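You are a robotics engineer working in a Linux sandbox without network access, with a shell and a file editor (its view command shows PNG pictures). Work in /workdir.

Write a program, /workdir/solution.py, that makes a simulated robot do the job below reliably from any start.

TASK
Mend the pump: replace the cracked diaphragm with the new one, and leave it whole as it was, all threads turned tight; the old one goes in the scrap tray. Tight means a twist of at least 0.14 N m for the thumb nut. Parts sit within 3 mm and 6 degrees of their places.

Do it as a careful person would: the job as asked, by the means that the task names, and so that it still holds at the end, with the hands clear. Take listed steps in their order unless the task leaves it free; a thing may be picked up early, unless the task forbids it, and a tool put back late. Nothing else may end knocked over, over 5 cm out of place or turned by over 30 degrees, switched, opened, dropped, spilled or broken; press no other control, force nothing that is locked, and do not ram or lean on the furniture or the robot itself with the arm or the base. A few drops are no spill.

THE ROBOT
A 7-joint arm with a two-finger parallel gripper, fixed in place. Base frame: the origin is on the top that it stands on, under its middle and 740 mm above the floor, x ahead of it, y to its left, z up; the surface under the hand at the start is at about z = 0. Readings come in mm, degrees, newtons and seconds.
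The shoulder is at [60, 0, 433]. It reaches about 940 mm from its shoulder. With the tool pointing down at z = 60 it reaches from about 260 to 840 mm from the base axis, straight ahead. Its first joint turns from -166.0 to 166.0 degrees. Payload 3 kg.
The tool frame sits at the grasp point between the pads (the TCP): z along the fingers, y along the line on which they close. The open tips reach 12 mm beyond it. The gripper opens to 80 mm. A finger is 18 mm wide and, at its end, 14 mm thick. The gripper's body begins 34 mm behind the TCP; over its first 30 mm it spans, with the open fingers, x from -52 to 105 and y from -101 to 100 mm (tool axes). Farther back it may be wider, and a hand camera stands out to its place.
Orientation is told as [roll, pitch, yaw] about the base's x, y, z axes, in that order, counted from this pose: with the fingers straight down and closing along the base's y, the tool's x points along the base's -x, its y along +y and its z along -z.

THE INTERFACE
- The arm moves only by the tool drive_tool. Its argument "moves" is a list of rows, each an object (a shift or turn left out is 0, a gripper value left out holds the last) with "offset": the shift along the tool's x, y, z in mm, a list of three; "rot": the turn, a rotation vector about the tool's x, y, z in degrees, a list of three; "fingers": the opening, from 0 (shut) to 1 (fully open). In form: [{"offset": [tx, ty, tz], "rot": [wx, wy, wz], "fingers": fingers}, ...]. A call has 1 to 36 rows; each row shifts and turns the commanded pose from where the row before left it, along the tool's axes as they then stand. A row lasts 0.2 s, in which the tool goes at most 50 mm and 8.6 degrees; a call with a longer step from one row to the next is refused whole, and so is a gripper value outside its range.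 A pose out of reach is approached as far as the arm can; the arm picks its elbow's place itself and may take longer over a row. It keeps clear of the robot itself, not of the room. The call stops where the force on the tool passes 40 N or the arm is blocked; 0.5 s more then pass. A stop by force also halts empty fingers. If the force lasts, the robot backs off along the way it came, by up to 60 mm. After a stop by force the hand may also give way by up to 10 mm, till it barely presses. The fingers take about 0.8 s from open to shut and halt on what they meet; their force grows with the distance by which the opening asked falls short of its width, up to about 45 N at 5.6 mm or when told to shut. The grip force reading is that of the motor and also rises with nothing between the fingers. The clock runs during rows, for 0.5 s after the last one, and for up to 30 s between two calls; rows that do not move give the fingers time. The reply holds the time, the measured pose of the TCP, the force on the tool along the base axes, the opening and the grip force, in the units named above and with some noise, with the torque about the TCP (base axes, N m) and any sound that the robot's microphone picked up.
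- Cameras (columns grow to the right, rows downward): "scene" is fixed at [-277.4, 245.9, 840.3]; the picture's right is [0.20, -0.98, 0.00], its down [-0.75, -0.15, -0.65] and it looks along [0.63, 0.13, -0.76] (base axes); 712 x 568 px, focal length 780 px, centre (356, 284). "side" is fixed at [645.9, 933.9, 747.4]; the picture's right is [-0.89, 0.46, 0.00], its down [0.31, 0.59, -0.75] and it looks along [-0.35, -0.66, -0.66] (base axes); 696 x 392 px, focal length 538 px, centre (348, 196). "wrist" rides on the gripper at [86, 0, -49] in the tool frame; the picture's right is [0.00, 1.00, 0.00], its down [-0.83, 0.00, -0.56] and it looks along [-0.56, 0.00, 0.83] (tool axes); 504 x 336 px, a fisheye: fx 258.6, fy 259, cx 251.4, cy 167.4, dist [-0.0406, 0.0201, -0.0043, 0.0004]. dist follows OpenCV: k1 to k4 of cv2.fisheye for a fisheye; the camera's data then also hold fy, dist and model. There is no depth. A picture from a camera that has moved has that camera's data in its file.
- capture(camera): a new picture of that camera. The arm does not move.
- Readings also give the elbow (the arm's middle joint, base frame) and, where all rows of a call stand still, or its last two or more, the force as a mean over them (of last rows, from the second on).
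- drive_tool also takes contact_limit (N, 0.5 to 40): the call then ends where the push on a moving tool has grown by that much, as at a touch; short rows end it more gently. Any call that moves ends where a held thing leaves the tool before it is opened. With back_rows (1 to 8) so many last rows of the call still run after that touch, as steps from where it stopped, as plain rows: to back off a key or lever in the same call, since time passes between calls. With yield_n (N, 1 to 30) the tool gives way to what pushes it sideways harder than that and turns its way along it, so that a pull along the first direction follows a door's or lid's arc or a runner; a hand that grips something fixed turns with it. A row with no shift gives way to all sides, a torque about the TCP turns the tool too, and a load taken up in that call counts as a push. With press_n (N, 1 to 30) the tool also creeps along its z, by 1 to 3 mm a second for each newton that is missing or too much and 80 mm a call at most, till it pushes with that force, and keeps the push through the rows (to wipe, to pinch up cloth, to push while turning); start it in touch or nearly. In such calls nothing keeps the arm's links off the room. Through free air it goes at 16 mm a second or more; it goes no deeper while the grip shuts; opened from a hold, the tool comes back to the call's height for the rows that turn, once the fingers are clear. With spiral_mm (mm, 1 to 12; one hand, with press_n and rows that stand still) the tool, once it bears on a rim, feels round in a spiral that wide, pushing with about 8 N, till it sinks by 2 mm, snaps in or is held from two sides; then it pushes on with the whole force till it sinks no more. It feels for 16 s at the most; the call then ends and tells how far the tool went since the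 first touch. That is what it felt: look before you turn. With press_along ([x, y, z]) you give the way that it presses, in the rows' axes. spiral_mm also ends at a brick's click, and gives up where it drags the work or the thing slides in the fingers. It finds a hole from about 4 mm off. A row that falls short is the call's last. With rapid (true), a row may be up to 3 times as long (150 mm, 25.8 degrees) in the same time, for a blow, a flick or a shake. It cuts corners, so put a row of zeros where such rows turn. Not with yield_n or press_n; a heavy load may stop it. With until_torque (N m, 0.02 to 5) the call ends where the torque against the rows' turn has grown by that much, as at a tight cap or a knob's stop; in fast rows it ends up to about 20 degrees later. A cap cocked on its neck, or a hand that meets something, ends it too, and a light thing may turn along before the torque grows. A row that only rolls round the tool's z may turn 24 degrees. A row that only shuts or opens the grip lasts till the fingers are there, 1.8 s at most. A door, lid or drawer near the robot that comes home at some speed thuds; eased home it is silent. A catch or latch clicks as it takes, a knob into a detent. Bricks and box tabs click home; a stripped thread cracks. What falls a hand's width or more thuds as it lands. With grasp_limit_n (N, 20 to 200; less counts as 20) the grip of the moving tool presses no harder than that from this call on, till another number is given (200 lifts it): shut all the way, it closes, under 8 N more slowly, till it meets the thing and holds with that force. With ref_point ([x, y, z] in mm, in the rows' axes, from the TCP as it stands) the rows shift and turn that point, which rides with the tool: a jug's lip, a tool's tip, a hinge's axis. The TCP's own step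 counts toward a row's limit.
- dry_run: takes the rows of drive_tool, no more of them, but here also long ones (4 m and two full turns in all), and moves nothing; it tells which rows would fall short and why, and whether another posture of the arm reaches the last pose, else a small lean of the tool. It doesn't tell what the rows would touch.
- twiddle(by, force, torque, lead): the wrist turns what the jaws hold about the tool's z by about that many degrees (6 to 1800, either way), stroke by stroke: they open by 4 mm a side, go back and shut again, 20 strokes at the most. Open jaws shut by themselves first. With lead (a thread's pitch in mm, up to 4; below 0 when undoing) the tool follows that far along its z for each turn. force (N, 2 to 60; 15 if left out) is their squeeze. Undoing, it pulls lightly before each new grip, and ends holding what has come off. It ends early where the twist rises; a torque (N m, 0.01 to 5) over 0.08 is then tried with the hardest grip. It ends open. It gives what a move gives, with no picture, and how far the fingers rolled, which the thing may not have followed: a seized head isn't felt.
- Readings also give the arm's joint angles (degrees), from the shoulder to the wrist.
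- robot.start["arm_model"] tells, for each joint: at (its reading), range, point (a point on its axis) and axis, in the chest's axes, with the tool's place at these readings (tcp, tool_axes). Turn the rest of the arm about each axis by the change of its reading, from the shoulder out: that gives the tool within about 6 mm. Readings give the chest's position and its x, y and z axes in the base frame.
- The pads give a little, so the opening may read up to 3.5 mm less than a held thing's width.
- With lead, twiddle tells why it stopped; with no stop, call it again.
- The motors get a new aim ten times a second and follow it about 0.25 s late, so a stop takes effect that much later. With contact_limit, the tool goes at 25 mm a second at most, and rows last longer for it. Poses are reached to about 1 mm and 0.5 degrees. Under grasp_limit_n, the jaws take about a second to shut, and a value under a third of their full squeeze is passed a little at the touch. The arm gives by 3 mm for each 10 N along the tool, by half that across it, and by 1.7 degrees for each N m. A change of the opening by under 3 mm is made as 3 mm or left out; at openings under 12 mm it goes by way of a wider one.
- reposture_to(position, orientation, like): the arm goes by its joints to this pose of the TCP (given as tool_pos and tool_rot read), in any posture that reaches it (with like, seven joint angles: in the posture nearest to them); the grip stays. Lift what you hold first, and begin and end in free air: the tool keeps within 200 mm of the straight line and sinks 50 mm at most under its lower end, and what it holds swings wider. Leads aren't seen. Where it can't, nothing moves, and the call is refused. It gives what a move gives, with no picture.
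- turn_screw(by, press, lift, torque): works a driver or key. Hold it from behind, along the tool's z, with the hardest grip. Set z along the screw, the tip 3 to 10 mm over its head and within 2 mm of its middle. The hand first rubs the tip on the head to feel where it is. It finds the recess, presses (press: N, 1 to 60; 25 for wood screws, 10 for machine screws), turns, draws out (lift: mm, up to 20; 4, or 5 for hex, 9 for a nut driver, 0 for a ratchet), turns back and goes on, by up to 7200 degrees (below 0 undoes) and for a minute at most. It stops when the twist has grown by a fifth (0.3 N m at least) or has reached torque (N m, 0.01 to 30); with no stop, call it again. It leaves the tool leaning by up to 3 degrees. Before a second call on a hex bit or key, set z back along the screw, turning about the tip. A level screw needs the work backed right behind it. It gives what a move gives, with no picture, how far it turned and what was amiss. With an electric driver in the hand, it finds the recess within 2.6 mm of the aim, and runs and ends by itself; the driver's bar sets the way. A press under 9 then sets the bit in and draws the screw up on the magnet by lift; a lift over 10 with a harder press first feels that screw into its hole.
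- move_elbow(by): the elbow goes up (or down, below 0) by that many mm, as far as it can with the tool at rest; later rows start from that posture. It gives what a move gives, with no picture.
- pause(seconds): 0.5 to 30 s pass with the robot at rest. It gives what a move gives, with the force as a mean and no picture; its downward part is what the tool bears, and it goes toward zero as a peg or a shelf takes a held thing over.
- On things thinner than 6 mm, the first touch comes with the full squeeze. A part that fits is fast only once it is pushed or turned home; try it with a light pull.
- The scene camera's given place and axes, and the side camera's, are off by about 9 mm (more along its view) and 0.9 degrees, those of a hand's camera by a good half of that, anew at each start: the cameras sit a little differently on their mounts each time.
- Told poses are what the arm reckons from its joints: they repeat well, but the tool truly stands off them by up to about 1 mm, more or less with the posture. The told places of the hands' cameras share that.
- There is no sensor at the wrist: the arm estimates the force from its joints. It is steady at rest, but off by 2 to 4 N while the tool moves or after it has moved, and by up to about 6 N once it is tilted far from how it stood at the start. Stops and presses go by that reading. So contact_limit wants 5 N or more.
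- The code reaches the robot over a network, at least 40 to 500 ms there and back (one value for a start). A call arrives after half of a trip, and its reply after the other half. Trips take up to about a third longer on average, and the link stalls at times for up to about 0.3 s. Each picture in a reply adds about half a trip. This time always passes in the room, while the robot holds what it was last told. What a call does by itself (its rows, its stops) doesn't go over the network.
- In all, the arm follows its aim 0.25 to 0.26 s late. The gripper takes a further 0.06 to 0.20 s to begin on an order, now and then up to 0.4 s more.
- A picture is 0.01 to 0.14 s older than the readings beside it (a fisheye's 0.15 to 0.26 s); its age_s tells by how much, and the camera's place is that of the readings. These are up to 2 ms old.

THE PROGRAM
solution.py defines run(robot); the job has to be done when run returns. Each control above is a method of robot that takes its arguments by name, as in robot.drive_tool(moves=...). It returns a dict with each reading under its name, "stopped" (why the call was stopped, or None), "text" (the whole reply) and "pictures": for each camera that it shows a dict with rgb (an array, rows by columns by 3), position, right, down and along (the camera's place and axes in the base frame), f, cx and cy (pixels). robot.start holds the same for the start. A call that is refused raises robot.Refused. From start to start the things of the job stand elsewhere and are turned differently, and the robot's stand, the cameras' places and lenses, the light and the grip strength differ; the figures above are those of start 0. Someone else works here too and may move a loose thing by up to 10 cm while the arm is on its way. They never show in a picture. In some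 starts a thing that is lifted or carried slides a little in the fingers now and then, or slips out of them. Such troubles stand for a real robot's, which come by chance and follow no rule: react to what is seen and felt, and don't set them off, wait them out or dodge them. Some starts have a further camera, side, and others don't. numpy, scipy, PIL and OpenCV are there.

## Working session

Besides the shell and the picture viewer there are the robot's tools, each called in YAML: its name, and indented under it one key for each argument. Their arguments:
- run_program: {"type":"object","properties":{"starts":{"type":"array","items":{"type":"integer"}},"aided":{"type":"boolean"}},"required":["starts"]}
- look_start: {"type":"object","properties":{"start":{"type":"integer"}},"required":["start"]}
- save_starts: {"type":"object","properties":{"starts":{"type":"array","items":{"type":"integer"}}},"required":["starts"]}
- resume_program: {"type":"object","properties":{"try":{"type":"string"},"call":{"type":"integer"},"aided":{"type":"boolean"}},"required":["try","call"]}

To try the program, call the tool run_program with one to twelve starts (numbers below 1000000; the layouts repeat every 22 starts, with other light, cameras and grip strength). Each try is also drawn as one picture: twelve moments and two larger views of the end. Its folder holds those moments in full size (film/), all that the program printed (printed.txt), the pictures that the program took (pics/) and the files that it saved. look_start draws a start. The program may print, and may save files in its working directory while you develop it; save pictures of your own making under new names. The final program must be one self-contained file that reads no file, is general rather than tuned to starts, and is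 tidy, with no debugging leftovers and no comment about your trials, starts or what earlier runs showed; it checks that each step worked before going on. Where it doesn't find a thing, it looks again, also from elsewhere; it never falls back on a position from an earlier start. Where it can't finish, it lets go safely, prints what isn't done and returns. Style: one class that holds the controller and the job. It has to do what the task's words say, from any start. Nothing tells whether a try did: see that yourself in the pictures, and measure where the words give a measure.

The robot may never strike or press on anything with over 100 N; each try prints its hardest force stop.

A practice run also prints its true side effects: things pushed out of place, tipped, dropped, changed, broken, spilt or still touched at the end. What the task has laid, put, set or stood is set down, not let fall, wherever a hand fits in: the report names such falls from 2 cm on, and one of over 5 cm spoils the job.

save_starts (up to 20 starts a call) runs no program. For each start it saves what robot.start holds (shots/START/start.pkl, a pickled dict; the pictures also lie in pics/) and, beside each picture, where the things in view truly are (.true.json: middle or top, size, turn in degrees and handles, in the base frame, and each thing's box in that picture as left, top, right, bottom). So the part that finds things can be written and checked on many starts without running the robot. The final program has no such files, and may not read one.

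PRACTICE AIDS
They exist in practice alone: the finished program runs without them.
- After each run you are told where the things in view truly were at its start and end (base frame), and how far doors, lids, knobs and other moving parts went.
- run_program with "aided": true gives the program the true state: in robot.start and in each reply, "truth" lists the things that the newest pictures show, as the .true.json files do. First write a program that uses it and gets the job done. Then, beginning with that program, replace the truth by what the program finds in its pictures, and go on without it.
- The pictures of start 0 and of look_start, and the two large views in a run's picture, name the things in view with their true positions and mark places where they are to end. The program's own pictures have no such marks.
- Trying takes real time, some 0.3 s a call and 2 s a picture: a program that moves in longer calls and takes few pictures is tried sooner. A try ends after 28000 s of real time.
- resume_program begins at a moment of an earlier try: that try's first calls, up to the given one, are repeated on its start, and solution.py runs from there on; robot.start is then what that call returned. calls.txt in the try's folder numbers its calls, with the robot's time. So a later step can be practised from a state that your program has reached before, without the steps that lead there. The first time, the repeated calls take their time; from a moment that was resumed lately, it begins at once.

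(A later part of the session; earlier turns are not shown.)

```bash
cd /workdir; cat dev/geom.py dev/solid.py dev/parts.py
```

```text
import itertools
import math
from types import SimpleNamespace as Record

import cv2
import numpy as np
from scipy import ndimage
from scipy.optimize import least_squares
from scipy.spatial.transform import Rotation

# ---------------------------------------------------------------- poses

UP = np.array([0.0, 0.0, 1.0])
FINGERS_DOWN = np.diag([-1.0, 1.0, -1.0])


def wrap(angle, period=360.0):
    return (angle + period / 2) % period - period / 2


def polar(radius, angle, z=0.0):
    return np.array([radius * math.cos(math.radians(angle)), radius * math.sin(math.radians(angle)), z])


def bearing(v):
    return math.degrees(math.atan2(v[1], v[0]))


def unit(v):
    return v / np.maximum(np.linalg.norm(v, axis=-1, keepdims=True), 1e-9)


def frame(place=(0, 0, 0), turn=(0, 0, 0)):
    """A 4 x 4 pose from a place and a rotation vector in degrees."""
    pose = np.eye(4)
    pose[:3, :3] = Rotation.from_rotvec(turn, degrees=True).as_matrix()
    pose[:3, 3] = place
    return pose


def level(place, yaw):
    return frame(place, (0, 0, yaw))


def hand_at(place, yaw, lean=0.0):
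    """The tool pointing down; a positive lean tips the hand away from its camera's side."""
    pose = level(place, yaw) @ frame(turn=(0, lean, 0))
    pose[:3, :3] = pose[:3, :3] @ FINGERS_DOWN
    return pose


def inverse(pose):
    out = np.eye(4)
    out[:3, :3] = pose[:3, :3].T
    out[:3, 3] = -pose[:3, :3].T @ pose[:3, 3]
    return out


def apply(pose, points):
    return np.asarray(points, float) @ pose[:3, :3].T + pose[:3, 3]


def shifted(pose, by):
    return frame(by) @ pose


def yaw_of(pose):
    return bearing(pose[:3, 1]) - 90.0


def tilt_of(pose):
    return math.degrees(math.acos(np.clip(pose[2, 2], -1, 1)))


def turn_between(a, b):
    """The rotation vector, in degrees and in a's axes, that turns a into b."""
    return Rotation.from_matrix(a[:3, :3].T @ b[:3, :3]).as_rotvec(degrees=True)


# ---------------------------------------------------------------- cameras

def colour_of(rgb):
    """Brightness and two hues of each pixel, against the picture's middling grey."""
    rgb = np.asarray(rgb, np.float32)[..., :3] + 3
    top = rgb.max(2)
    neutral = (rgb.min(2) > 0.75 * top) & (top > 60)
    rgb = rgb / (np.median(rgb[neutral], 0) if neutral.any() else 128)
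    mean = rgb.mean(2)
    return np.dstack([0.35 * np.log(mean), *(-np.diff(rgb, axis=2).transpose(2, 0, 1) / (mean + 0.1))])


def make_view(picture):
    pose = np.eye(4)
    u, _, vt = np.linalg.svd(np.array([picture['right'], picture['down'], picture['along']], float).T)
    pose[:3, :3] = u @ vt
    pose[:3, 3] = picture['position']
    return Record(colour=colour_of(picture['rgb']), pose=pose, hand=[], dist=picture.get('dist'),
                  focal=np.array([picture['f'], picture.get('fy', picture['f'])], float),
                  centre=np.array([picture['cx'], picture['cy']], float))


def fisheye_gain(view, theta):
    k, t = view.dist, theta * theta
    return 1 + t * (k[0] + t * (k[1] + t * (k[2] + t * k[3])))


def to_pixels(view, q):
    """Pixels of points given in the camera's own axes."""
    if view.dist is None:
        return view.centre + view.focal * q[..., :2] / np.maximum(q[..., 2:], 1e-3)
    r = np.hypot(q[..., 0], q[..., 1]) + 1e-9
    theta = np.arctan2(r, q[..., 2])
    return view.centre + view.focal * q[..., :2] * (theta * fisheye_gain(view, theta) / r)[..., None]


def to_rays(view, pixels):
    """Unit rays, in the camera's own axes, through pixels."""
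    m = (np.asarray(pixels, float) - view.centre) / view.focal
    if view.dist is None:
        return unit(np.concatenate([m, np.ones_like(m[..., :1])], -1))
    bent = theta = np.linalg.norm(m, axis=-1, keepdims=True) + 1e-9
    for _ in range(4):
        theta = bent / fisheye_gain(view, theta)
    return np.concatenate([m / bent * np.sin(theta), np.cos(theta)], -1)


def project(view, points):
    return to_pixels(view, apply(inverse(view.pose), points))


def on_plane(view, pixels, z):
    rays = to_rays(view, pixels) @ view.pose[:3, :3].T
    eye = view.pose[:3, 3]
    return eye + rays * (z - eye[2]) / np.minimum(rays[..., 2:], -1e-3)


def sample(image, pixels):
    """Bilinear samples of an image at pixels of any shape; zero outside it."""
    flat = np.asarray(pixels, np.float32).reshape(-1, 2)
    count, width = len(flat), 1024
    grid = np.zeros((count // width + 1, width, 2), np.float32)
    grid.reshape(-1, 2)[:count] = flat
    out = cv2.remap(image, grid, None, cv2.INTER_LINEAR, borderMode=cv2.BORDER_CONSTANT)
    return out.reshape((-1,) + image.shape[2:])[:count].reshape(np.shape(pixels)[:-1] + image.shape[2:])
# ---------------------------------------------------------------- solids

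# Paints as (brightness, red against green, green against blue), all measured against the bench.
COLOURS = {'bench': (-0.02, 0, 0), 'grey': (-0.08, 0, 0), 'slate': (-0.17, 0, 0), 'black': (-0.4, 0, 0),
           'hole': (-0.55, 0, 0), 'white': (0.11, 0.03, 0.03), 'brown': (-0.2, 0.27, 0.25), 'brass': (-0.1, 0.3, 0.55),
           'yellow': (-0.1, 0.26, 0.88), 'orange': (-0.1, 0.86, 0.45), 'blue': (-0.2, -0.35, -0.63), 'hand': (0, 0, 0)}
PAINTS = tuple(COLOURS)
PALETTE = np.array(list(COLOURS.values()))


def rod(paint, place, radius, length, turn=(0, 0, 0)):
    return paint, frame(place, turn), (radius, radius, length), True


def block(paint, place, half_x, half_y, height, yaw=0.0):
    return paint, level(place, yaw), (half_x, half_y, height), False


def solid(pieces):
    """Rods and blocks, each rising along its own z, gathered into one body."""
    paints, poses, sizes, rounds = zip(*pieces)
    return Record(paint=np.array([PAINTS.index(p) for p in paints]), pose=np.array(poses),
                  size=np.array(sizes, float), round=np.array(rounds))


def joined(placed):
    """One body from (body, pose) pairs."""
    return Record(paint=np.concatenate([b.paint for b, _ in placed]),
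                  pose=np.concatenate([pose @ b.pose for b, pose in placed]),
                  size=np.concatenate([b.size for b, _ in placed]),
                  round=np.concatenate([b.round for b, _ in placed]))


def cast(body, eye, rays):
    """For each ray: the distance to the body, the piece that is hit (-1 for none) and whether on an end face."""
    axes = body.pose[:, :3, :3].astype(np.float32)
    start = np.einsum('mj,mjk->km', eye - body.pose[:, :3, 3], axes).astype(np.float32)
    step = [rays.astype(np.float32) @ axes[:, :, k].T + np.float32(1e-7) for k in range(3)]
    size = body.size.T.astype(np.float32)

    def slab(k, low, high):
        a, b = (low - start[k]) / step[k], (high - start[k]) / step[k]
        return np.minimum(a, b), np.maximum(a, b)

    with np.errstate(divide='ignore', invalid='ignore'):
        z_in, z_out = slab(2, 0, size[2])
        (x_in, x_out), (y_in, y_out) = slab(0, -size[0], size[0]), slab(1, -size[1], size[1])
        a = step[0] ** 2 + step[1] ** 2
        middle = -(start[0] * step[0] + start[1] * step[1]) / a
        half = np.sqrt(size[0] ** 2 / a - ((start[0] * step[1] - start[1] * step[0]) / a) ** 2)
        side_in = np.where(body.round, middle - half, np.maximum(x_in, y_in))
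        side_out = np.where(body.round, middle + half, np.minimum(x_out, y_out))
        enter = np.maximum(side_in, z_in)
        enter = np.where((enter < np.minimum(side_out, z_out)) & (enter > 0), enter, np.inf)
    piece = enter.argmin(1)
    each = np.arange(len(rays))
    distance = enter[each, piece]
    return distance, np.where(np.isfinite(distance), piece, -1), z_in[each, piece] > side_in[each, piece]


def outlines(body, eye, spacing):
    """Points along the rims, edges and silhouettes of every piece, with their directions and pieces."""
    points, tangents, owners = [], [], []

    def line(a, b):
        count = int(np.linalg.norm(np.subtract(b, a)) / spacing)
        part = (np.arange(count)[:, None] + 0.5) / max(count, 1)
        return a + part * np.subtract(b, a), np.tile(unit(np.subtract(b, a)), (count, 1))

    for k, (pose, (sx, sy, height), is_round) in enumerate(zip(body.pose, body.size, body.round)):
        levels = (height,) if height < 0.5 else (0.0, height)
        if is_round:
            angle = np.linspace(0, 2 * np.pi, max(12, int(2 * np.pi * sx / spacing)), endpoint=False)
            ring = np.stack([np.cos(angle), np.sin(angle), 0 * angle], 1)
            curves = [(sx * ring + z * UP, ring[:, [1, 0, 2]] * [-1, 1, 0]) for z in levels]
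            seen_from = apply(inverse(pose), eye)
            spread = math.degrees(math.acos(min(1.0, sx / max(math.hypot(*seen_from[:2]), 1e-6))))
            feet = [polar(sx, bearing(seen_from) + sign * spread) for sign in (-1, 1)]
        else:
            feet = [np.array([sx * i, sy * j, 0.0]) for i, j in ((1, 1), (-1, 1), (-1, -1), (1, -1))]
            curves = [line(feet[i - 1] + z * UP, feet[i] + z * UP) for i in range(4) for z in levels]
        curves += [line(foot, foot + height * UP) for foot in feet]
        points.append(apply(pose, np.concatenate([c[0] for c in curves])))
        tangents.append(np.concatenate([c[1] for c in curves]) @ pose[:3, :3].T)
        owners.append(np.full(len(points[-1]), k))
    return np.concatenate(points), np.concatenate(tangents), np.concatenate(owners)


def visible_edges(view, body, pose, around=()):
    """The edges of a body at a pose that a view shows as a change of paint, with the other bodies around it.

    Each has a point in the body's frame, a pixel, a normal and the change of colour along that normal.
    """
    eye = view.pose[:3, 3]
    scene = joined([(body, pose), *around, *view.hand])
    spacing = max(1.0, 2.5 * np.linalg.norm(pose[:3, 3] - eye) / view.focal[0])
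    points, tangents, owner = outlines(joined([(body, pose)]), eye, spacing)
    pixels = project(view, points)
    along = unit(project(view, points + 0.2 * tangents) - pixels)
    normal = np.stack([-along[:, 1], along[:, 0]], 1)
    reach = np.linalg.norm(points - eye, axis=1)
    sides = [cast(scene, eye, to_rays(view, pixels + s * 0.6 * normal) @ view.pose[:3, :3].T) for s in (-1, 1)]
    (far_a, piece_a, _), (far_b, piece_b, _) = sides
    paint_a, paint_b = (np.where(p < 0, 0, scene.paint[p]) for p in (piece_a, piece_b))
    keep = ((piece_a == owner) & (far_b > reach - 1.5)) | ((piece_b == owner) & (far_a > reach - 1.5))
    change = PALETTE[paint_b] - PALETTE[paint_a]
    keep &= (np.linalg.norm(change, axis=1) > 0.1) & (np.maximum(paint_a, paint_b) != PAINTS.index('hand'))
    keep &= np.all((pixels > 3) & (pixels < np.array(view.colour.shape[1::-1]) - 4), axis=1)
    return Record(point=apply(inverse(pose), points[keep]), pixel=pixels[keep], normal=normal[keep], change=change[keep])


def skeleton(body):
    return outlines(body, 1e4 * UP, 7.0)[0]


def distances(body, points):
    """How far each point lies outside the body; below zero within it."""
    q = np.einsum('nmj,mjk->nmk', points[:, None] - body.pose[:, :3, 3], body.pose[:, :3, :3])
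    across = np.where(body.round, np.hypot(q[..., 0], q[..., 1]) - body.size[:, 0],
                      (np.abs(q[..., :2]) - body.size[:, :2]).max(-1))
    return np.maximum(across, np.maximum(-q[..., 2], q[..., 2] - body.size[:, 2])).min(1)


# ---------------------------------------------------------------- the pump's parts (mm; origin in the middle of the underside)

LUGS = (90.0, 210.0, 330.0)
STUD_CIRCLE = 40.0


def lugged(paint, height, holes=True):
    pieces = [rod(paint, (0, 0, 0), 28.4, height)]
    for a in LUGS:
        pieces += [rod(paint, polar(STUD_CIRCLE, a), 7.5, height), block(paint, polar(32, a), 6, 5.2, height, a)]
        if holes:
            pieces.append(rod('hole', polar(STUD_CIRCLE, a, height), 3.1, 0.05))
    return pieces


def diaphragm(paint):
    return solid(lugged(paint, 12) + [rod('white', polar(15, a + 180, 12), 7.3, 0.3) for a in LUGS])


NUT = solid([rod('brass', (0, 0, 0), 5.75, 16.2), rod('brass', (0, 0, 16.2), 12.3, 9.8), rod('hole', (0, 0, 26), 2.1, 0.05)])
VALVE = solid(lugged('white', 12.2) + [rod('orange', (0, 0, 12.2), 27, 4.3), rod('hand', (0, 0, 16.5), 23, 0.02)]
              + [rod('white', (0, 0, 16.5), 19, 0.04)] + [rod('black', polar(12, a + 180, 16.5), 4.8, 0.1) for a in LUGS])
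HEAD = solid(lugged('black', 8) + [rod('black', (0, 0, 8), 23.3, 12.3), rod('black', (0, 0, 8), 21, 15)]
             + [rod('slate', (s * 22, 0, 14.7), 5.5, 24, (0, s * 90, 0)) for s in (-1, 1)]
             + [block('grey', (0, 0, 23), 13, 1.8, 0.05)])
MOTOR = solid([block('grey', (0, 0, 0), 70, 55, 5), rod('grey', (0, 0, 5), 36, 10), rod('black', (0, 0, 15), 29, 50)]
              + [(p, shifted(q, 65 * UP), s, r) for p, q, s, r in lugged('grey', 15, False)]
              + [rod('grey', polar(STUD_CIRCLE, a, 80), 2.5, 45) for a in LUGS])
OLD, NEW = diaphragm('brown'), diaphragm('blue')
TRAY = solid([block('yellow', (0, 0, 0), 75, 65, 4)] + [block('yellow', (s * 73, 0, 0), 2, 65, 28) for s in (-1, 1)]
             + [block('yellow', (0, s * 63, 0), 75, 2, 28) for s in (-1, 1)])
PUMP = joined([(MOTOR, frame()), (OLD, frame(80 * UP)), (VALVE, frame(92 * UP)), (HEAD, frame(109 * UP))]
              + [(NUT, frame(polar(STUD_CIRCLE, a, 118))) for a in LUGS])


def hand(opening):
    """The gripper with its wrist and camera, in the tool's frame."""
    pieces = [block('hand', (0, 0, -100), 32, 102, 66), block('hand', (-39, 0, -100), 14, 18, 66),
              block('hand', (0, 0, -250), 46, 46, 150), block('hand', (87, 0, -66), 19, 15, 32),
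              block('hand', (50, 0, -70), 19, 10, 16)]
    for side in (-1, 1):
        pieces += [block('hand', (0, side * (opening / 2 + 7), -12), 9, 7, 24),
                   block('hand', (0, side * (opening / 2 + 17), -34), 11, 13, 22)]
    return solid(pieces)


def thing(name, body, paint, height, across, **more):
    """A loose thing; paint and across tell the patch of colour that gives it away, repeat the turn that it looks alike in."""
    return Record(**{**dict(name=name, body=body, paint=paint, height=height, across=across, pose=None, repeat=120.0,
                            width=56.0, opening=70.0, grip=14.2, elbow_room=57.0, seat=None), **more})
```

```bash
cd /workdir; cat dev/sight.py dev/motion.py
```

```text
# ---------------------------------------------------------------- finding solids in pictures

ON_A_TOP = (30, 30, 0, 0, 0, 30)
LOOSE = (10, 10, 4, 6, 6, 10)


def blobs(view, paint, least=12):
    """The middle pixel and the area of each patch of a paint."""
    colour = cv2.GaussianBlur(view.colour, (0, 0), 0.8)
    if paint == 'black':
        mask = (colour[..., 0] < -0.23) & (np.abs(colour[..., 1:]).max(2) < 0.12)
    else:
        hue, wanted = colour[..., 1:], np.array(COLOURS[paint][1:])
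        strength = np.linalg.norm(hue, axis=2)
        mask = (strength > 0.6 * np.linalg.norm(wanted)) & (hue @ unit(wanted) > 0.975 * strength)
        mask &= (strength < 1.35 * np.linalg.norm(wanted)) & (colour[..., 0] > -0.6)
    mask = cv2.morphologyEx(mask.astype(np.uint8), cv2.MORPH_CLOSE, np.ones((3, 3), np.uint8))
    _, _, stats, middles = cv2.connectedComponentsWithStats(mask)
    return [(m, area) for m, area in zip(middles[1:], stats[1:, cv2.CC_STAT_AREA]) if area >= least]


def patches(view, paint, z, across):
    """Where patches of a paint lie if they are at a height, for those whose width in mm is in a range."""
    found = []
    for pixel, area in blobs(view, paint):
        place = on_plane(view, pixel, z)
        width = 2 * math.sqrt(area / math.pi) * np.linalg.norm(place - view.pose[:3, 3]) / view.focal[0]
        if across[0] < width < across[1]:
            found.append(place)
    return found


def best_shift(view, edges, reach):
    """The shift in pixels that lays the edges best on the picture, and how well."""
    if len(edges.pixel) < 12:
        return np.zeros(2), 0.0
    if not hasattr(view, 'slope'):
        view.slope = np.stack(np.gradient(cv2.GaussianBlur(view.colour, (0, 0), 1.6), axis=(1, 0)), 2)
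    few = slice(None, None, len(edges.pixel) // 160 + 1)
    steps = np.arange(-reach, reach + 1, 2)
    shifts = np.stack(np.meshgrid(steps, steps), -1).reshape(-1, 2)
    at = np.clip(np.rint(edges.pixel[few]).astype(int)[:, None] + shifts, 0, np.array(view.colour.shape[1::-1]) - 1)
    wanted = edges.change[few] / (edges.change[few] ** 2).sum(1, keepdims=True)
    match = np.einsum('nsjk,nj,nk->ns', view.slope[at[..., 1], at[..., 0]], edges.normal[few], wanted, optimize=True)
    score = np.clip(match / 0.12, -0.5, 1).mean(0)
    return shifts[score.argmax()], score.max()


def trace(view, edges, reach, shift=(0, 0)):
    """For each edge: the pixel along its normal where the picture shows its change of colour, and how clearly."""
    steps = np.arange(-reach - 3, reach + 3.1, 0.5)
    colours = sample(view.colour, (edges.pixel + shift)[:, None] + steps[:, None] * edges.normal[:, None])
    signal = np.einsum('nsk,nk->ns', colours, edges.change / (edges.change ** 2).sum(1, keepdims=True))
    rise = 6.0 * ndimage.gaussian_filter1d(signal, 1.6, axis=1, order=1, mode='nearest')
    peak = 6 + (np.sqrt(np.maximum(rise, 0)) * (1 - 0.3 * (steps / reach) ** 2))[:, 6:-6].argmax(1)
    before, at, after = (rise[np.arange(len(peak)), peak + k] for k in (-1, 0, 1))
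    fine = np.clip(0.5 * (before - after) / np.minimum(before - 2 * at + after, -1e-6), -1, 1)
    return edges.pixel + shift + (steps[peak] + 0.5 * fine)[:, None] * edges.normal, np.clip(2.5 * at - 0.25, 0, 1)


def fit(views, body, pose, around=(), freedom=ON_A_TOP, reaches=(5, 3, 2), mount_freedom=(0,) * 6, roam=0):
    """Fits a body's pose, and on request the camera's mount, to the edges in views.

    The freedoms are the likely shifts and turns in mm and degrees. The score is the share of edges that are borne out.
    """
    sigma = np.array([*freedom, *mount_freedom], float)
    free = np.flatnonzero(sigma)

    def unpack(values):
        x = np.zeros(12)
        x[free] = values
        moved = frame(turn=x[3:6]) @ pose
        moved[:3, 3] = pose[:3, 3] + x[:3]
        return moved, frame(x[6:9], x[9:])

    def gaps(values):
        moved, mount = unpack(values)
        return np.concatenate([((to_pixels(view, apply(inverse(view.pose @ mount) @ moved, edges.point)) - target)
                                * edges.normal).sum(1) for view, edges, target, _ in traces])

    values, score = np.zeros(len(free)), 0.0
    for reach in reaches:
        moved, mount = unpack(values)
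        traces = []
        for view in views:
            edges = visible_edges(Record(**{**vars(view), 'pose': view.pose @ mount}), body, moved, around)
            shift = best_shift(view, edges, roam)[0] if roam else (0, 0)
            traces.append((view, edges, *trace(view, edges, reach, shift)))
        clear, roam = np.concatenate([t[3] for t in traces]), 0
        if len(clear) < 15:
            return Record(pose=moved, mount=mount, score=0.0)
        values = least_squares(lambda v: np.concatenate([clear * gaps(v), v / sigma[free]]), values, loss='cauchy',
                               f_scale=0.25 * reach, x_scale=sigma[free], max_nfev=12).x
        score = float(np.mean(clear * (np.abs(gaps(values)) < 1.5)))
    moved, mount = unpack(values)
    return Record(pose=moved, mount=mount, score=score)


def search(view, body, guesses, around=(), roam=14, freedom=ON_A_TOP):
    """The best fit of a body in a view, starting from rough guesses of its pose."""
    ranked = []
    for pose in guesses:
        shift, score = best_shift(view, visible_edges(view, body, pose, around), roam)
        place = pose[:3, 3]
        ranked.append((score, shifted(pose, on_plane(view, project(view, place) + shift, place[2]) - place)))
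    ranked.sort(key=lambda entry: -entry[0])
    fits = [fit([view], body, pose, around, freedom) for score, pose in ranked[:3] if score > 0.1]
    return max(fits, key=lambda f: f.score, default=Record(pose=None, score=0.0))


def pump_in(view):
    """The best fit of the whole pump in a view, found by its triangle of brass nuts."""
    guesses, side = [], STUD_CIRCLE * math.sqrt(3)
    for a, b in itertools.permutations(patches(view, 'brass', 139, (14, 48)), 2):
        if abs(np.linalg.norm(b - a) - side) < 12:
            middle = (a + b) / 2 + polar(STUD_CIRCLE / 2, bearing(b - a) + 90, -139)
            guesses += [level(middle, bearing(b - a) + turn) for turn in (0, 120, 240)]
    return search(view, PUMP, guesses, roam=8)


def bench_colours(view, points, around):
    """The colours at points of the bench, and which of the points the view shows."""
    eye = view.pose[:3, 3]
    flat = points.reshape(-1, 3)
    pixels = project(view, flat)
    shown = np.all((pixels > 2) & (pixels < 2 * view.centre - 2), axis=1)
    shown &= np.linalg.norm((pixels - view.centre) / view.focal, axis=1) < 1.0
    shown[shown] = cast(joined([*around, *view.hand]), eye, unit(flat[shown] - eye))[1] < 0
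    return sample(view.colour, pixels).reshape(points.shape), shown.reshape(points.shape[:-1])


def free_bench(views, centre, around):
    """For each degree round a centre: how far plain bench goes, and how far off something tall stands."""
    cell, extent = 4.0, 440.0
    steps = np.arange(-extent, extent + 1, cell)
    points = centre + np.stack([*np.meshgrid(steps, steps), np.zeros((len(steps),) * 2)], -1)
    seen, plain, warm = (np.zeros(points.shape[:2], bool) for _ in range(3))
    for view in views:
        colour, shown = bench_colours(view, points, around)
        shown = ndimage.binary_erosion(shown, iterations=3)
        rough = np.linalg.norm(np.gradient(cv2.GaussianBlur(colour, (0, 0), 0.8), axis=(0, 1)), axis=(0, 3)) > 0.014
        seen |= shown
        plain |= shown & ~rough & (colour[..., 0] > -0.26) & (np.abs(colour[..., 1:]).max(2) < 0.12)
        warm |= shown & (colour[..., 2] > 0.14)
    radii = np.arange(92.0, extent, cell / 2)
    rays = np.array([polar(1, a)[:2] for a in range(360)])[:, None] * radii[:, None]
    column, row = np.rint((rays + extent) / cell).astype(int).transpose(2, 0, 1)
    barred = (seen & ~plain)[row, column]
    first, each = np.where(barred.any(1), barred.argmax(1), len(radii) - 1), np.arange(360)
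    low = ndimage.binary_dilation(warm, iterations=5)[row, column][each, first] | ~barred.any(1)
    return [ndimage.median_filter(limit, 7, mode='wrap') for limit in (radii[first], np.where(low, 1e3, radii[first]))]


def margin(limits, centre, points):
    """How far within such limits round a centre each point lies."""
    x, y = np.moveaxis(points[..., :2] - centre[:2], -1, 0)
    return limits[np.rint(np.degrees(np.arctan2(y, x))).astype(int) % 360] - np.hypot(x, y)


def resting_poses(item, middle):
    """The ways in which a thing may lie on a top, with its middle over a point of that top."""
    lies = [(0, item.height / 2, item.repeat, 10)]
    if item.seat is not None:
        lies.append((180, item.height / 2, item.repeat, 10))
    if item.body is NUT:
        lies.append((90, item.width / 2, 360, 20))
    return [level(middle + rise * UP, yaw) @ frame(turn=(tip, 0, 0)) @ frame(-item.height / 2 * UP)
            for tip, rise, repeat, step in lies for yaw in np.arange(0, repeat, step)]


# ---------------------------------------------------------------- ways for the hand

SHOULDER = np.array([60.0, 0.0, 433.0])
CRUISE, LOFTY = 190.0, 380.0
WRIST_MIDDLE, WRIST_SPAN = -45.0, 136.0


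def azimuth(place):
    return bearing(place[:2] - SHOULDER[:2])


def easy_yaw(place):
    """The tool's yaw that puts the last joint in the middle of its range."""
    return azimuth(place) - WRIST_MIDDLE


def wrist_strain(pose):
    return wrap(yaw_of(pose) - easy_yaw(pose[:3, 3]))


def wrist_offset(pose):
    """How far out from the shoulder the wrist is, and how far above it."""
    wrist = apply(pose, (0, 0, -210)) - SHOULDER
    return math.hypot(*wrist[:2]) - 88, wrist[2]


def raised(pose, z):
    """The pose at another height, drawn away from the base as far as the folded elbow needs."""
    pose = shifted(pose, (z - pose[2, 3]) * UP)
    out, up = wrist_offset(pose)
    return shifted(pose, polar(max(0.0, math.sqrt(max(0.0, 205 ** 2 - up ** 2)) - out), azimuth(pose[:3, 3])))


def way_down(pose):
    return [raised(pose, z) for z in (CRUISE, 150, 110, 70) if z > pose[2, 3] + 5] + [pose]


def rows_along(poses, strain, step, swing=8.4):
    """Rows that lead through the poses, turning the way that keeps the last joint in its range."""
    rows, last = [], poses[0]
    strains = [strain + wrap(wrist_strain(last) - strain)] + [wrist_strain(pose) for pose in poses[1:]]
    for start, goal, turn in zip(poses, poses[1:], np.diff(strains)):
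        turn += wrap(azimuth(goal[:3, 3]) - azimuth(start[:3, 3]))
        rest, way = turn_between(frame(turn=turn * UP) @ start, goal), goal[:3, 3] - start[:3, 3]
        count = max(1, math.ceil(max(np.linalg.norm(way) / step, (abs(turn) + np.linalg.norm(rest)) / swing)))
        for share in np.arange(1, count + 1) / count:
            pose = frame(turn=share * turn * UP) @ start @ frame(turn=share * rest)
            pose[:3, 3] = start[:3, 3] + share * way
            rows.append({'offset': (inverse(last) @ pose)[:3, 3].tolist(), 'rot': turn_between(last, pose).tolist()})
            last = pose
    return rows


def roll(by, lead=0.0):
    """Rows that roll the tool round its z, following a thread's lead."""
    count = max(1, math.ceil(abs(by) / 24))
    return [{'rot': [0, 0, by / count], 'offset': [0, 0, lead * by / count / 360]}] * count
```

```bash
cd /workdir; sed -n 1,340p dev/job.py
```

```text
# ---------------------------------------------------------------- the job

STUD_TIP, NUT_SEAT, NUT_START, TRAY_FLOOR = 125.0, 118.0, 122.6, 4.0
TURNING_HEIGHT, STROKE, PITCH, STROKES, TIGHT = 147.3, 264.0, 0.8, 8, 0.25
SURE, LIKELY = 0.75, 0.5
TRIES = 8


class PumpRepair:
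    """Takes the pump apart, swaps its diaphragm and builds it up again."""

    def __init__(self, robot):
        self.robot = robot
        self.read(robot.start)
        self.aim, self.mount = self.tool, np.eye(4)
        self.pump = self.ground = self.walls = None
        self.held = self.grip = None
        self.taken_spots = []
        self.nuts = [thing('thumb nut', NUT, 'brass', 26, (14, 48), repeat=1.0, width=24.0, opening=42.0, grip=26.0,
                           elbow_room=32.0, seat=NUT_SEAT) for _ in LUGS]
        self.head = thing('pump head', HEAD, 'black', 23, (35, 95), repeat=360.0, grip=13.5, seat=109.0)
        self.valve = thing('valve plate', VALVE, 'orange', 16.5, (18, 60), seat=92.0)
        self.old = thing('cracked diaphragm', OLD, 'brown', 12, (35, 90), seat=80.0)
        self.new = thing('new diaphragm', NEW, 'blue', 12, (35, 90), seat=80.0)
        self.tray = thing('scrap tray', TRAY, 'yellow', 28, (70, 230), repeat=180.0)
        self.things = [*self.nuts, self.head, self.valve, self.old, self.new, self.tray]

    # ------------------------------------------------------------ the arm

    def read(self, reply):
        self.reply = reply
        self.tool = frame(reply['tool_pos'])
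        self.tool[:3, :3] = Rotation.from_euler('xyz', reply['tool_rot'], degrees=True).as_matrix() @ FINGERS_DOWN
        self.lift_force, self.width = reply['ft_force'][2], reply['gripper_width']
        self.joints = reply['joint angles']

    def drive(self, rows, trust=0.5, **options):
        """Runs rows and tells whether the tool arrived; trust is how far the reading corrects the reckoned aim."""
        for first in range(0, len(rows), 36):
            batch = rows[first:first + 36]
            self.read(self.robot.drive_tool(moves=batch, **options))
            for row in batch:
                self.aim = self.aim @ frame(row.get('offset', (0, 0, 0)), row.get('rot', (0, 0, 0)))
            miss, twist = (inverse(self.aim) @ self.tool)[:3, 3], turn_between(self.aim, self.tool)
            if self.reply['stopped'] or np.linalg.norm(miss) > 6 or np.linalg.norm(twist) > 4:
                self.aim = self.tool
                return False
            self.aim = self.aim @ frame(trust * miss, trust * twist)
        return True

    def rows_to(self, poses, step=45.0, swing=8.4):
        return rows_along([self.aim, *poses], WRIST_MIDDLE - self.joints[6], step, swing)

    def move(self, *poses, step=45.0, **options):
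        return self.drive(self.rows_to(poses, step) + [{}], **options)

    def feel(self, pose, force, step=4.0):
        """Moves slowly until the tool touches something; tells whether it got all the way without."""
        return self.drive(self.rows_to([pose], step), trust=0.0, contact_limit=force)

    def fingers(self, opening):
        self.drive([{'fingers': opening / 80}], trust=0.0)

    def way_to(self, pose):
        above = [] if self.aim[2, 3] > CRUISE - 6 else way_down(self.aim)[-2::-1]
        return above + way_down(pose)

    def reachable(self, pose):
        return 'fall short' not in self.robot.dry_run(moves=self.rows_to(self.way_to(pose), 150, 40))['text']

    def rise(self):
        if self.aim[2, 3] < CRUISE - 6:
            self.move(*way_down(self.aim)[-2::-1])

    def unwind(self):
        """Goes up high and puts the elbow back over the line from the shoulder to the tool."""
        self.rise()
        place = (self.pump if self.pump is not None else self.aim)[:3, 3] * [1, 1, 0] + LOFTY * UP
        self.move(shifted(self.aim, place - self.aim[:3, 3]))
        like = [azimuth(place), 0, 0, self.joints[3], 0, self.joints[5], WRIST_MIDDLE]
        try:
            self.read(self.robot.reposture_to(position=place.tolist(), orientation=[0, 0, wrap(easy_yaw(place))], like=like))
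            self.aim = self.tool
        except self.robot.Refused:
            pass

    def travel(self, pose):
        """Goes up, across and down to a pose; tells whether the hand got there with what it held."""
        if abs(self.joints[2]) > 100 and math.dist(pose[:2, 3], SHOULDER[:2]) > 300 and self.aim[2, 3] > CRUISE - 6:
            self.unwind()
        for _ in range(2):
            arrived = self.move(*self.way_to(pose))
            if self.dropped():
                return False
            if arrived:
                return True
            if not self.reply['stopped']:
                self.unwind()
        return False

    def dropped(self):
        """Tells whether the held part has left the fingers, and notes about where it fell."""
        if self.held is None or self.width > 8:
            return False
        fallen = self.tool @ self.grip
        self.held.pose = level(fallen[:3, 3] * [1, 1, 0], yaw_of(fallen))
        self.held = None
        self.rise()
        return True

    # ------------------------------------------------------------ seeing

    def look(self):
        view = make_view(self.robot.capture(camera='wrist')['pictures']['wrist'])
        view.pose = view.pose @ self.mount
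        view.hand = [(hand(self.width), self.tool)]
        return view

    def scene(self, but=None):
        """All that is known to stand on the bench, and what is in the hand."""
        placed = [(item.body, self.tool @ self.grip if item is self.held else item.pose)
                  for item in self.things if item is not but and item.pose is not None]
        return [(MOTOR, self.pump), *placed]

    def look_round(self, place, z):
        """Three views from over a place, a third of a turn apart."""
        self.travel(hand_at((*place[:2], z), easy_yaw(place) - 120))
        views = [self.look()]
        for _ in range(2):
            self.drive(roll(-120) + [{}])
            views.append(self.look())
        return views

    def pump_sightings(self):
        """Views in which to seek the pump: those at hand, then new ones from along the bench."""
        yield [make_view(picture) for picture in self.robot.start['pictures'].values()]
        yield [make_view(self.robot.capture(camera=name)['pictures'][name]) for name in self.robot.start['pictures']]
        for swing in (0, -40, 40, -80):
            yield self.look_round(SHOULDER + polar(430, azimuth(self.robot.start['tool_pos']) + swing), LOFTY)

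    def find_pump(self):
        """Finds the pump and, by it, how the hand's camera truly sits; gives the views from high over it."""
        for views in self.pump_sightings():
            rough = max(map(pump_in, views), key=lambda found: found.score)
            if rough.score < LIKELY:
                continue
            high = self.look_round(rough.pose[:3, 3], LOFTY)
            rough = max(map(pump_in, high), key=lambda found: found.score)
            if rough.score < 0.8 * LIKELY:
                continue
            place, near = rough.pose[:3, 3], []
            for k in range(3):
                self.travel(hand_at(place + polar(35, 120 * k, CRUISE), easy_yaw(place) + 120 - 120 * k))
                near.append(self.look())
            found = max((fit(high + near, PUMP, rough.pose @ frame(turn=turn * UP), reaches=(8, 5, 3, 2), roam=16,
                             mount_freedom=(6, 6, 10, 1, 1, 1)) for turn in (0, 120, 240)), key=lambda f: f.score)
            if found.score > 0.62:
                self.pump, self.mount = found.pose, found.mount
                for view in high:
                    view.pose = view.pose @ self.mount
                return high
        raise RuntimeError('the pump is not to be found')

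    def survey(self):
        """Learns where the pump, the loose things and the free bench are."""
        views = self.find_pump()
        for part in (self.head, self.valve, self.old):
            part.pose = shifted(self.pump, part.seat * UP)
        for nut, lug in zip(self.nuts, LUGS):
            nut.pose = self.pump @ frame(polar(STUD_CIRCLE, lug, NUT_SEAT))
        for item in (self.new, self.tray):
            found = max((self.recognise(view, item) for view in views), key=lambda f: f.score)
            item.pose = found.pose if found.score > LIKELY else None
        self.ground, self.walls = free_bench(views, self.pump[:3, 3], self.scene(self.tray))

    def candidates(self, view, item):
        """Points of the bench, or of the pump's top, where a view shows an unexplained patch of the thing's paint."""
        known, eye, places = joined(self.scene(item) + view.hand), view.pose[:3, 3], []
        for top in (0.0, self.stack_top(item)):
            for place in patches(view, item.paint, top + item.height / 2, item.across):
                piece = cast(known, eye, unit(place - eye)[None])[1][0]
                if piece >= 0 and PAINTS[known.paint[piece]] in (item.paint, 'hand'):
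                    continue
                off = math.dist(place[:2], self.pump[:2, 3])
                if off < 60 if top else (off < 600 and (self.walls is None or margin(self.walls, self.pump[:3, 3], place) > -90)):
                    places.append(np.array([*place[:2], top]))
        return places

    def stack_top(self, but):
        return max([self.old.seat] + [part.pose[2, 3] + part.height for part in (self.head, self.valve, self.old, self.new)
                                      if part is not but and part is not self.held and self.on_pump(part)])

    def on_pump(self, item):
        return item.pose is not None and item.pose[2, 3] > 60 and math.dist(item.pose[:2, 3], self.pump[:2, 3]) < 60

    def recognise(self, view, item):
        """The best fit of a thing in a view: where it was, on the studs, or wherever its paint shows."""
        around = self.scene(item)
        fits = [Record(pose=None, score=0.0)]
        if item.pose is not None:
            fits.append(search(view, item.body, [item.pose], around, roam=8))
            if fits[-1].score > SURE:
                return fits[-1]
        for place in self.candidates(view, item):
            fits.append(search(view, item.body, resting_poses(item, place), around, roam=30 if item is self.tray else 14))
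        if item.seat is not None and item.body is not NUT:
            guesses = [self.pump @ level(z * UP, turn) for z in np.arange(STUD_TIP, item.seat - 3, -4)
                       for turn in np.arange(0, item.repeat, 120)]
            fits.append(search(view, item.body, guesses, around, roam=4, freedom=LOOSE))
        return max(fits, key=lambda found: found.score)

    def view_over(self, place):
        """A view of a place from the travelling height, or from as near to it as the arm comes."""
        out = math.dist(place[:2], SHOULDER[:2])
        stand = SHOULDER * [1, 1, 0] + polar(np.clip(out, 300, 740), azimuth(place), CRUISE)
        strain = WRIST_SPAN - 1 if out < 280 else np.clip(wrap(yaw_of(self.aim) - easy_yaw(stand)), -90, 90)
        self.travel(hand_at(stand, easy_yaw(stand) + (-45 if out > 740 else strain)))
        return self.look()

    def places_to_try(self, item):
        """Where to look for a thing: where it was, then at whatever views from high up show of its paint."""
        if item.pose is not None:
            yield item.pose[:3, 3]
        tried = []
        for x, y in ((0, 0), (0, -130), (230, -60), (-230, -60)):
            stand = apply(self.pump, (x, y, 0))
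            if not 280 < math.dist(stand[:2], SHOULDER[:2]) < 740:
                continue
            places = [place for view in self.look_round(stand, LOFTY) for place in self.candidates(view, item)]
            for place in sorted(places, key=lambda p: np.linalg.norm(p - stand)):
                if all(math.dist(place, other) > 30 for other in tried) and margin(self.walls, self.pump[:3, 3], place) > 0:
                    tried.append(place)
                    yield place

    def locate(self, item):
        """Finds where a thing lies now, and gives the view that showed it."""
        for place in self.places_to_try(item):
            view = self.view_over(place)
            found = self.recognise(view, item)
            if found.score > LIKELY and math.dist(found.pose[:2, 3], place[:2]) > 40:
                item.pose = found.pose
                view = self.view_over(found.pose[:3, 3])
                found = self.recognise(view, item)
            if found.score > LIKELY:
                item.pose = found.pose
                return view
        raise RuntimeError(f'the {item.name} is not to be found')

    def measure_grip(self):
        """Looks at how the held part sits in the fingers; tells whether it could be made out."""
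        view, part = self.look(), self.held
        around, best = self.scene(part), Record(score=0.0)
        for slide, tip in itertools.product((0, 4, 8), (0, 12, -12, 26, -26)):
            guess = self.tool @ frame(slide * UP, (0, tip, 0)) @ self.grip
            found = fit([view], part.body, guess, around, (2, 2, 3, 4, 4, 4), (6, 4, 2, 2), roam=6)
            best = found if found.score > best.score + 0.03 else best
            if best.score > (0.85 if part.body is NUT else 0.62):
                break
        if best.score > LIKELY:
            self.grip = inverse(self.tool) @ best.pose
        return best.score > LIKELY

    # ------------------------------------------------------------ planning

    def room(self, tool, opening, but=None):
        """How near the hand comes to anything on its way down to a pose."""
        points = skeleton(hand(opening))
        things = joined([(body, pose) for body, pose in self.scene(but)
                         if self.held is None or not np.allclose(pose, self.tool @ self.grip)])
        least = apply(tool, points[points[:, 2] < -13])[:, 2].min()
        for rise in (0, 20, 45, 90):
            at = apply(raised(tool, tool[2, 3] + rise), points)
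            walls = margin(self.walls, self.pump[:3, 3], at) + 0.35 * at[:, 2]
            least = min(least, distances(things, at).min(), walls.min())
        return least

    def best_grip(self, part):
        """The tool's pose for taking a part, clear of its neighbours and as upright as can be."""
        middle = apply(part.pose, part.height / 2 * UP)
        place, own_yaw = middle + (part.grip - part.height / 2) * UP, yaw_of(part.pose)
        options = []
        for turn, lean in itertools.product(range(30, 390, 30 if part.body is NUT else 60), (0, 10, -10, 20, -20)):
            tool = hand_at(place + 9 * abs(math.sin(math.radians(lean))) * UP, own_yaw + turn, lean)
            if abs(wrist_strain(tool)) > WRIST_SPAN or self.room(tool, part.opening) < 0.5:
                continue
            cost = abs(lean) * 0.7 + abs(wrist_strain(tool)) / 40 - min(self.room(tool, part.opening, part), 10)
            if part.body is not NUT:
                seated = self.seating(part, inverse(tool) @ part.pose)
                cost += 3 * (turn % 120 != 30) + 30 * (abs(wrist_strain(seated)) > WRIST_SPAN)
            options.append((cost, tool))
        return next((tool for _, tool in sorted(options, key=lambda o: o[0]) if self.reachable(tool)), None)

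    def seating(self, part, grip):
        """The tool's pose that seats a part so held, in the way round that is easiest on the wrist."""
        poses = [self.pump @ level(part.seat * UP, turn) @ inverse(grip) for turn in np.arange(0, part.repeat and 360, part.repeat)]
        return min(poses, key=lambda pose: abs(wrist_strain(pose)))

    def free_spots(self, part):
        """Places of the bench where a part can be stood and taken up again, nearest to the pump first."""
        centre = self.pump[:3, 3]
        ring = np.array([polar(1, a) for a in range(0, 360, 15)])
        others = [(item.pose[:3, 3], item.elbow_room) for item in self.things
                  if item.pose is not None and item is not part and item is not self.tray] + self.taken_spots
        for radius, angle in itertools.product(range(165, 400, 15), range(0, 360, 4)):
            spot = centre + polar(radius, azimuth(centre) + angle)
            if (310 < math.dist(spot[:2], SHOULDER[:2]) < 710
                    and margin(self.ground, centre, spot + (part.elbow_room + 5) * ring).min() > 0
                    and margin(self.walls, centre, spot + 105 * ring).min() > 0
                    and all(math.dist(spot[:2], place[:2]) > part.elbow_room + room for place, room in others)):
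                yield spot

    def lowered(self, tool, top):
        """The tool's pose, at the height where the held part rests on a top."""
        return shifted(tool, (top - apply(tool @ self.grip, skeleton(self.held.body))[:, 2].min()) * UP)

    def standing(self, spot):
        """Poses of the tool that stand the held part on a spot: level if the hand has room for that."""
        lean = turn_between(hand_at((0, 0, 0), 0), self.upright(hand_at((0, 0, 0), 0)))
        for share, strain in itertools.product((1, 0.7, 0.4, 0), (0, -45, 45, -90, 90, 135)):
            tool = hand_at(spot, easy_yaw(spot) + strain) @ frame(turn=share * lean)
            yield self.lowered(shifted(tool, (spot - (tool @ self.grip)[:3, 3]) * [1, 1, 0]), 0)

    def upright(self, tool):
        """The tool's pose, leaning so that the held part's axis is plumb."""
        axis = (tool @ self.grip)[:3, 2]
        turn = unit(np.cross(axis, UP)) * math.degrees(math.acos(np.clip(axis[2], -1, 1)))
        return frame(tool[:3, 3], turn) @ frame(-tool[:3, 3]) @ tool

    def scrapping(self):
        """Poses of the tool that lay the held part in the tray, the plainest first."""
        options, points = [], apply(self.grip, skeleton(self.held.body))
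        for x, y, lean, strain in itertools.product(range(-40, 41, 10), range(-20, 21, 10), (0, 12, 24, 32), range(-135, 136, 15)):
            place = apply(self.tray.pose, (x, y, 0))
            tool = frame(place, polar(lean, azimuth(place) + 90)) @ hand_at((0, 0, 0), easy_yaw(place) + strain)
            inside = np.abs(apply(inverse(self.tray.pose) @ tool, points)[:, :2]).max(0)
            tool = shifted(tool, (TRAY_FLOOR - apply(tool, points)[:, 2].min()) * UP)
            stretch = math.hypot(*wrist_offset(tool))
            if inside[0] < 68 and inside[1] < 58 and stretch < 708:
                options.append((lean + math.hypot(x, y) / 5 + abs(strain) / 30 + max(0, 330 - stretch) / 3, tool))
        return [tool for _, tool in sorted(options, key=lambda option: option[0])]
```

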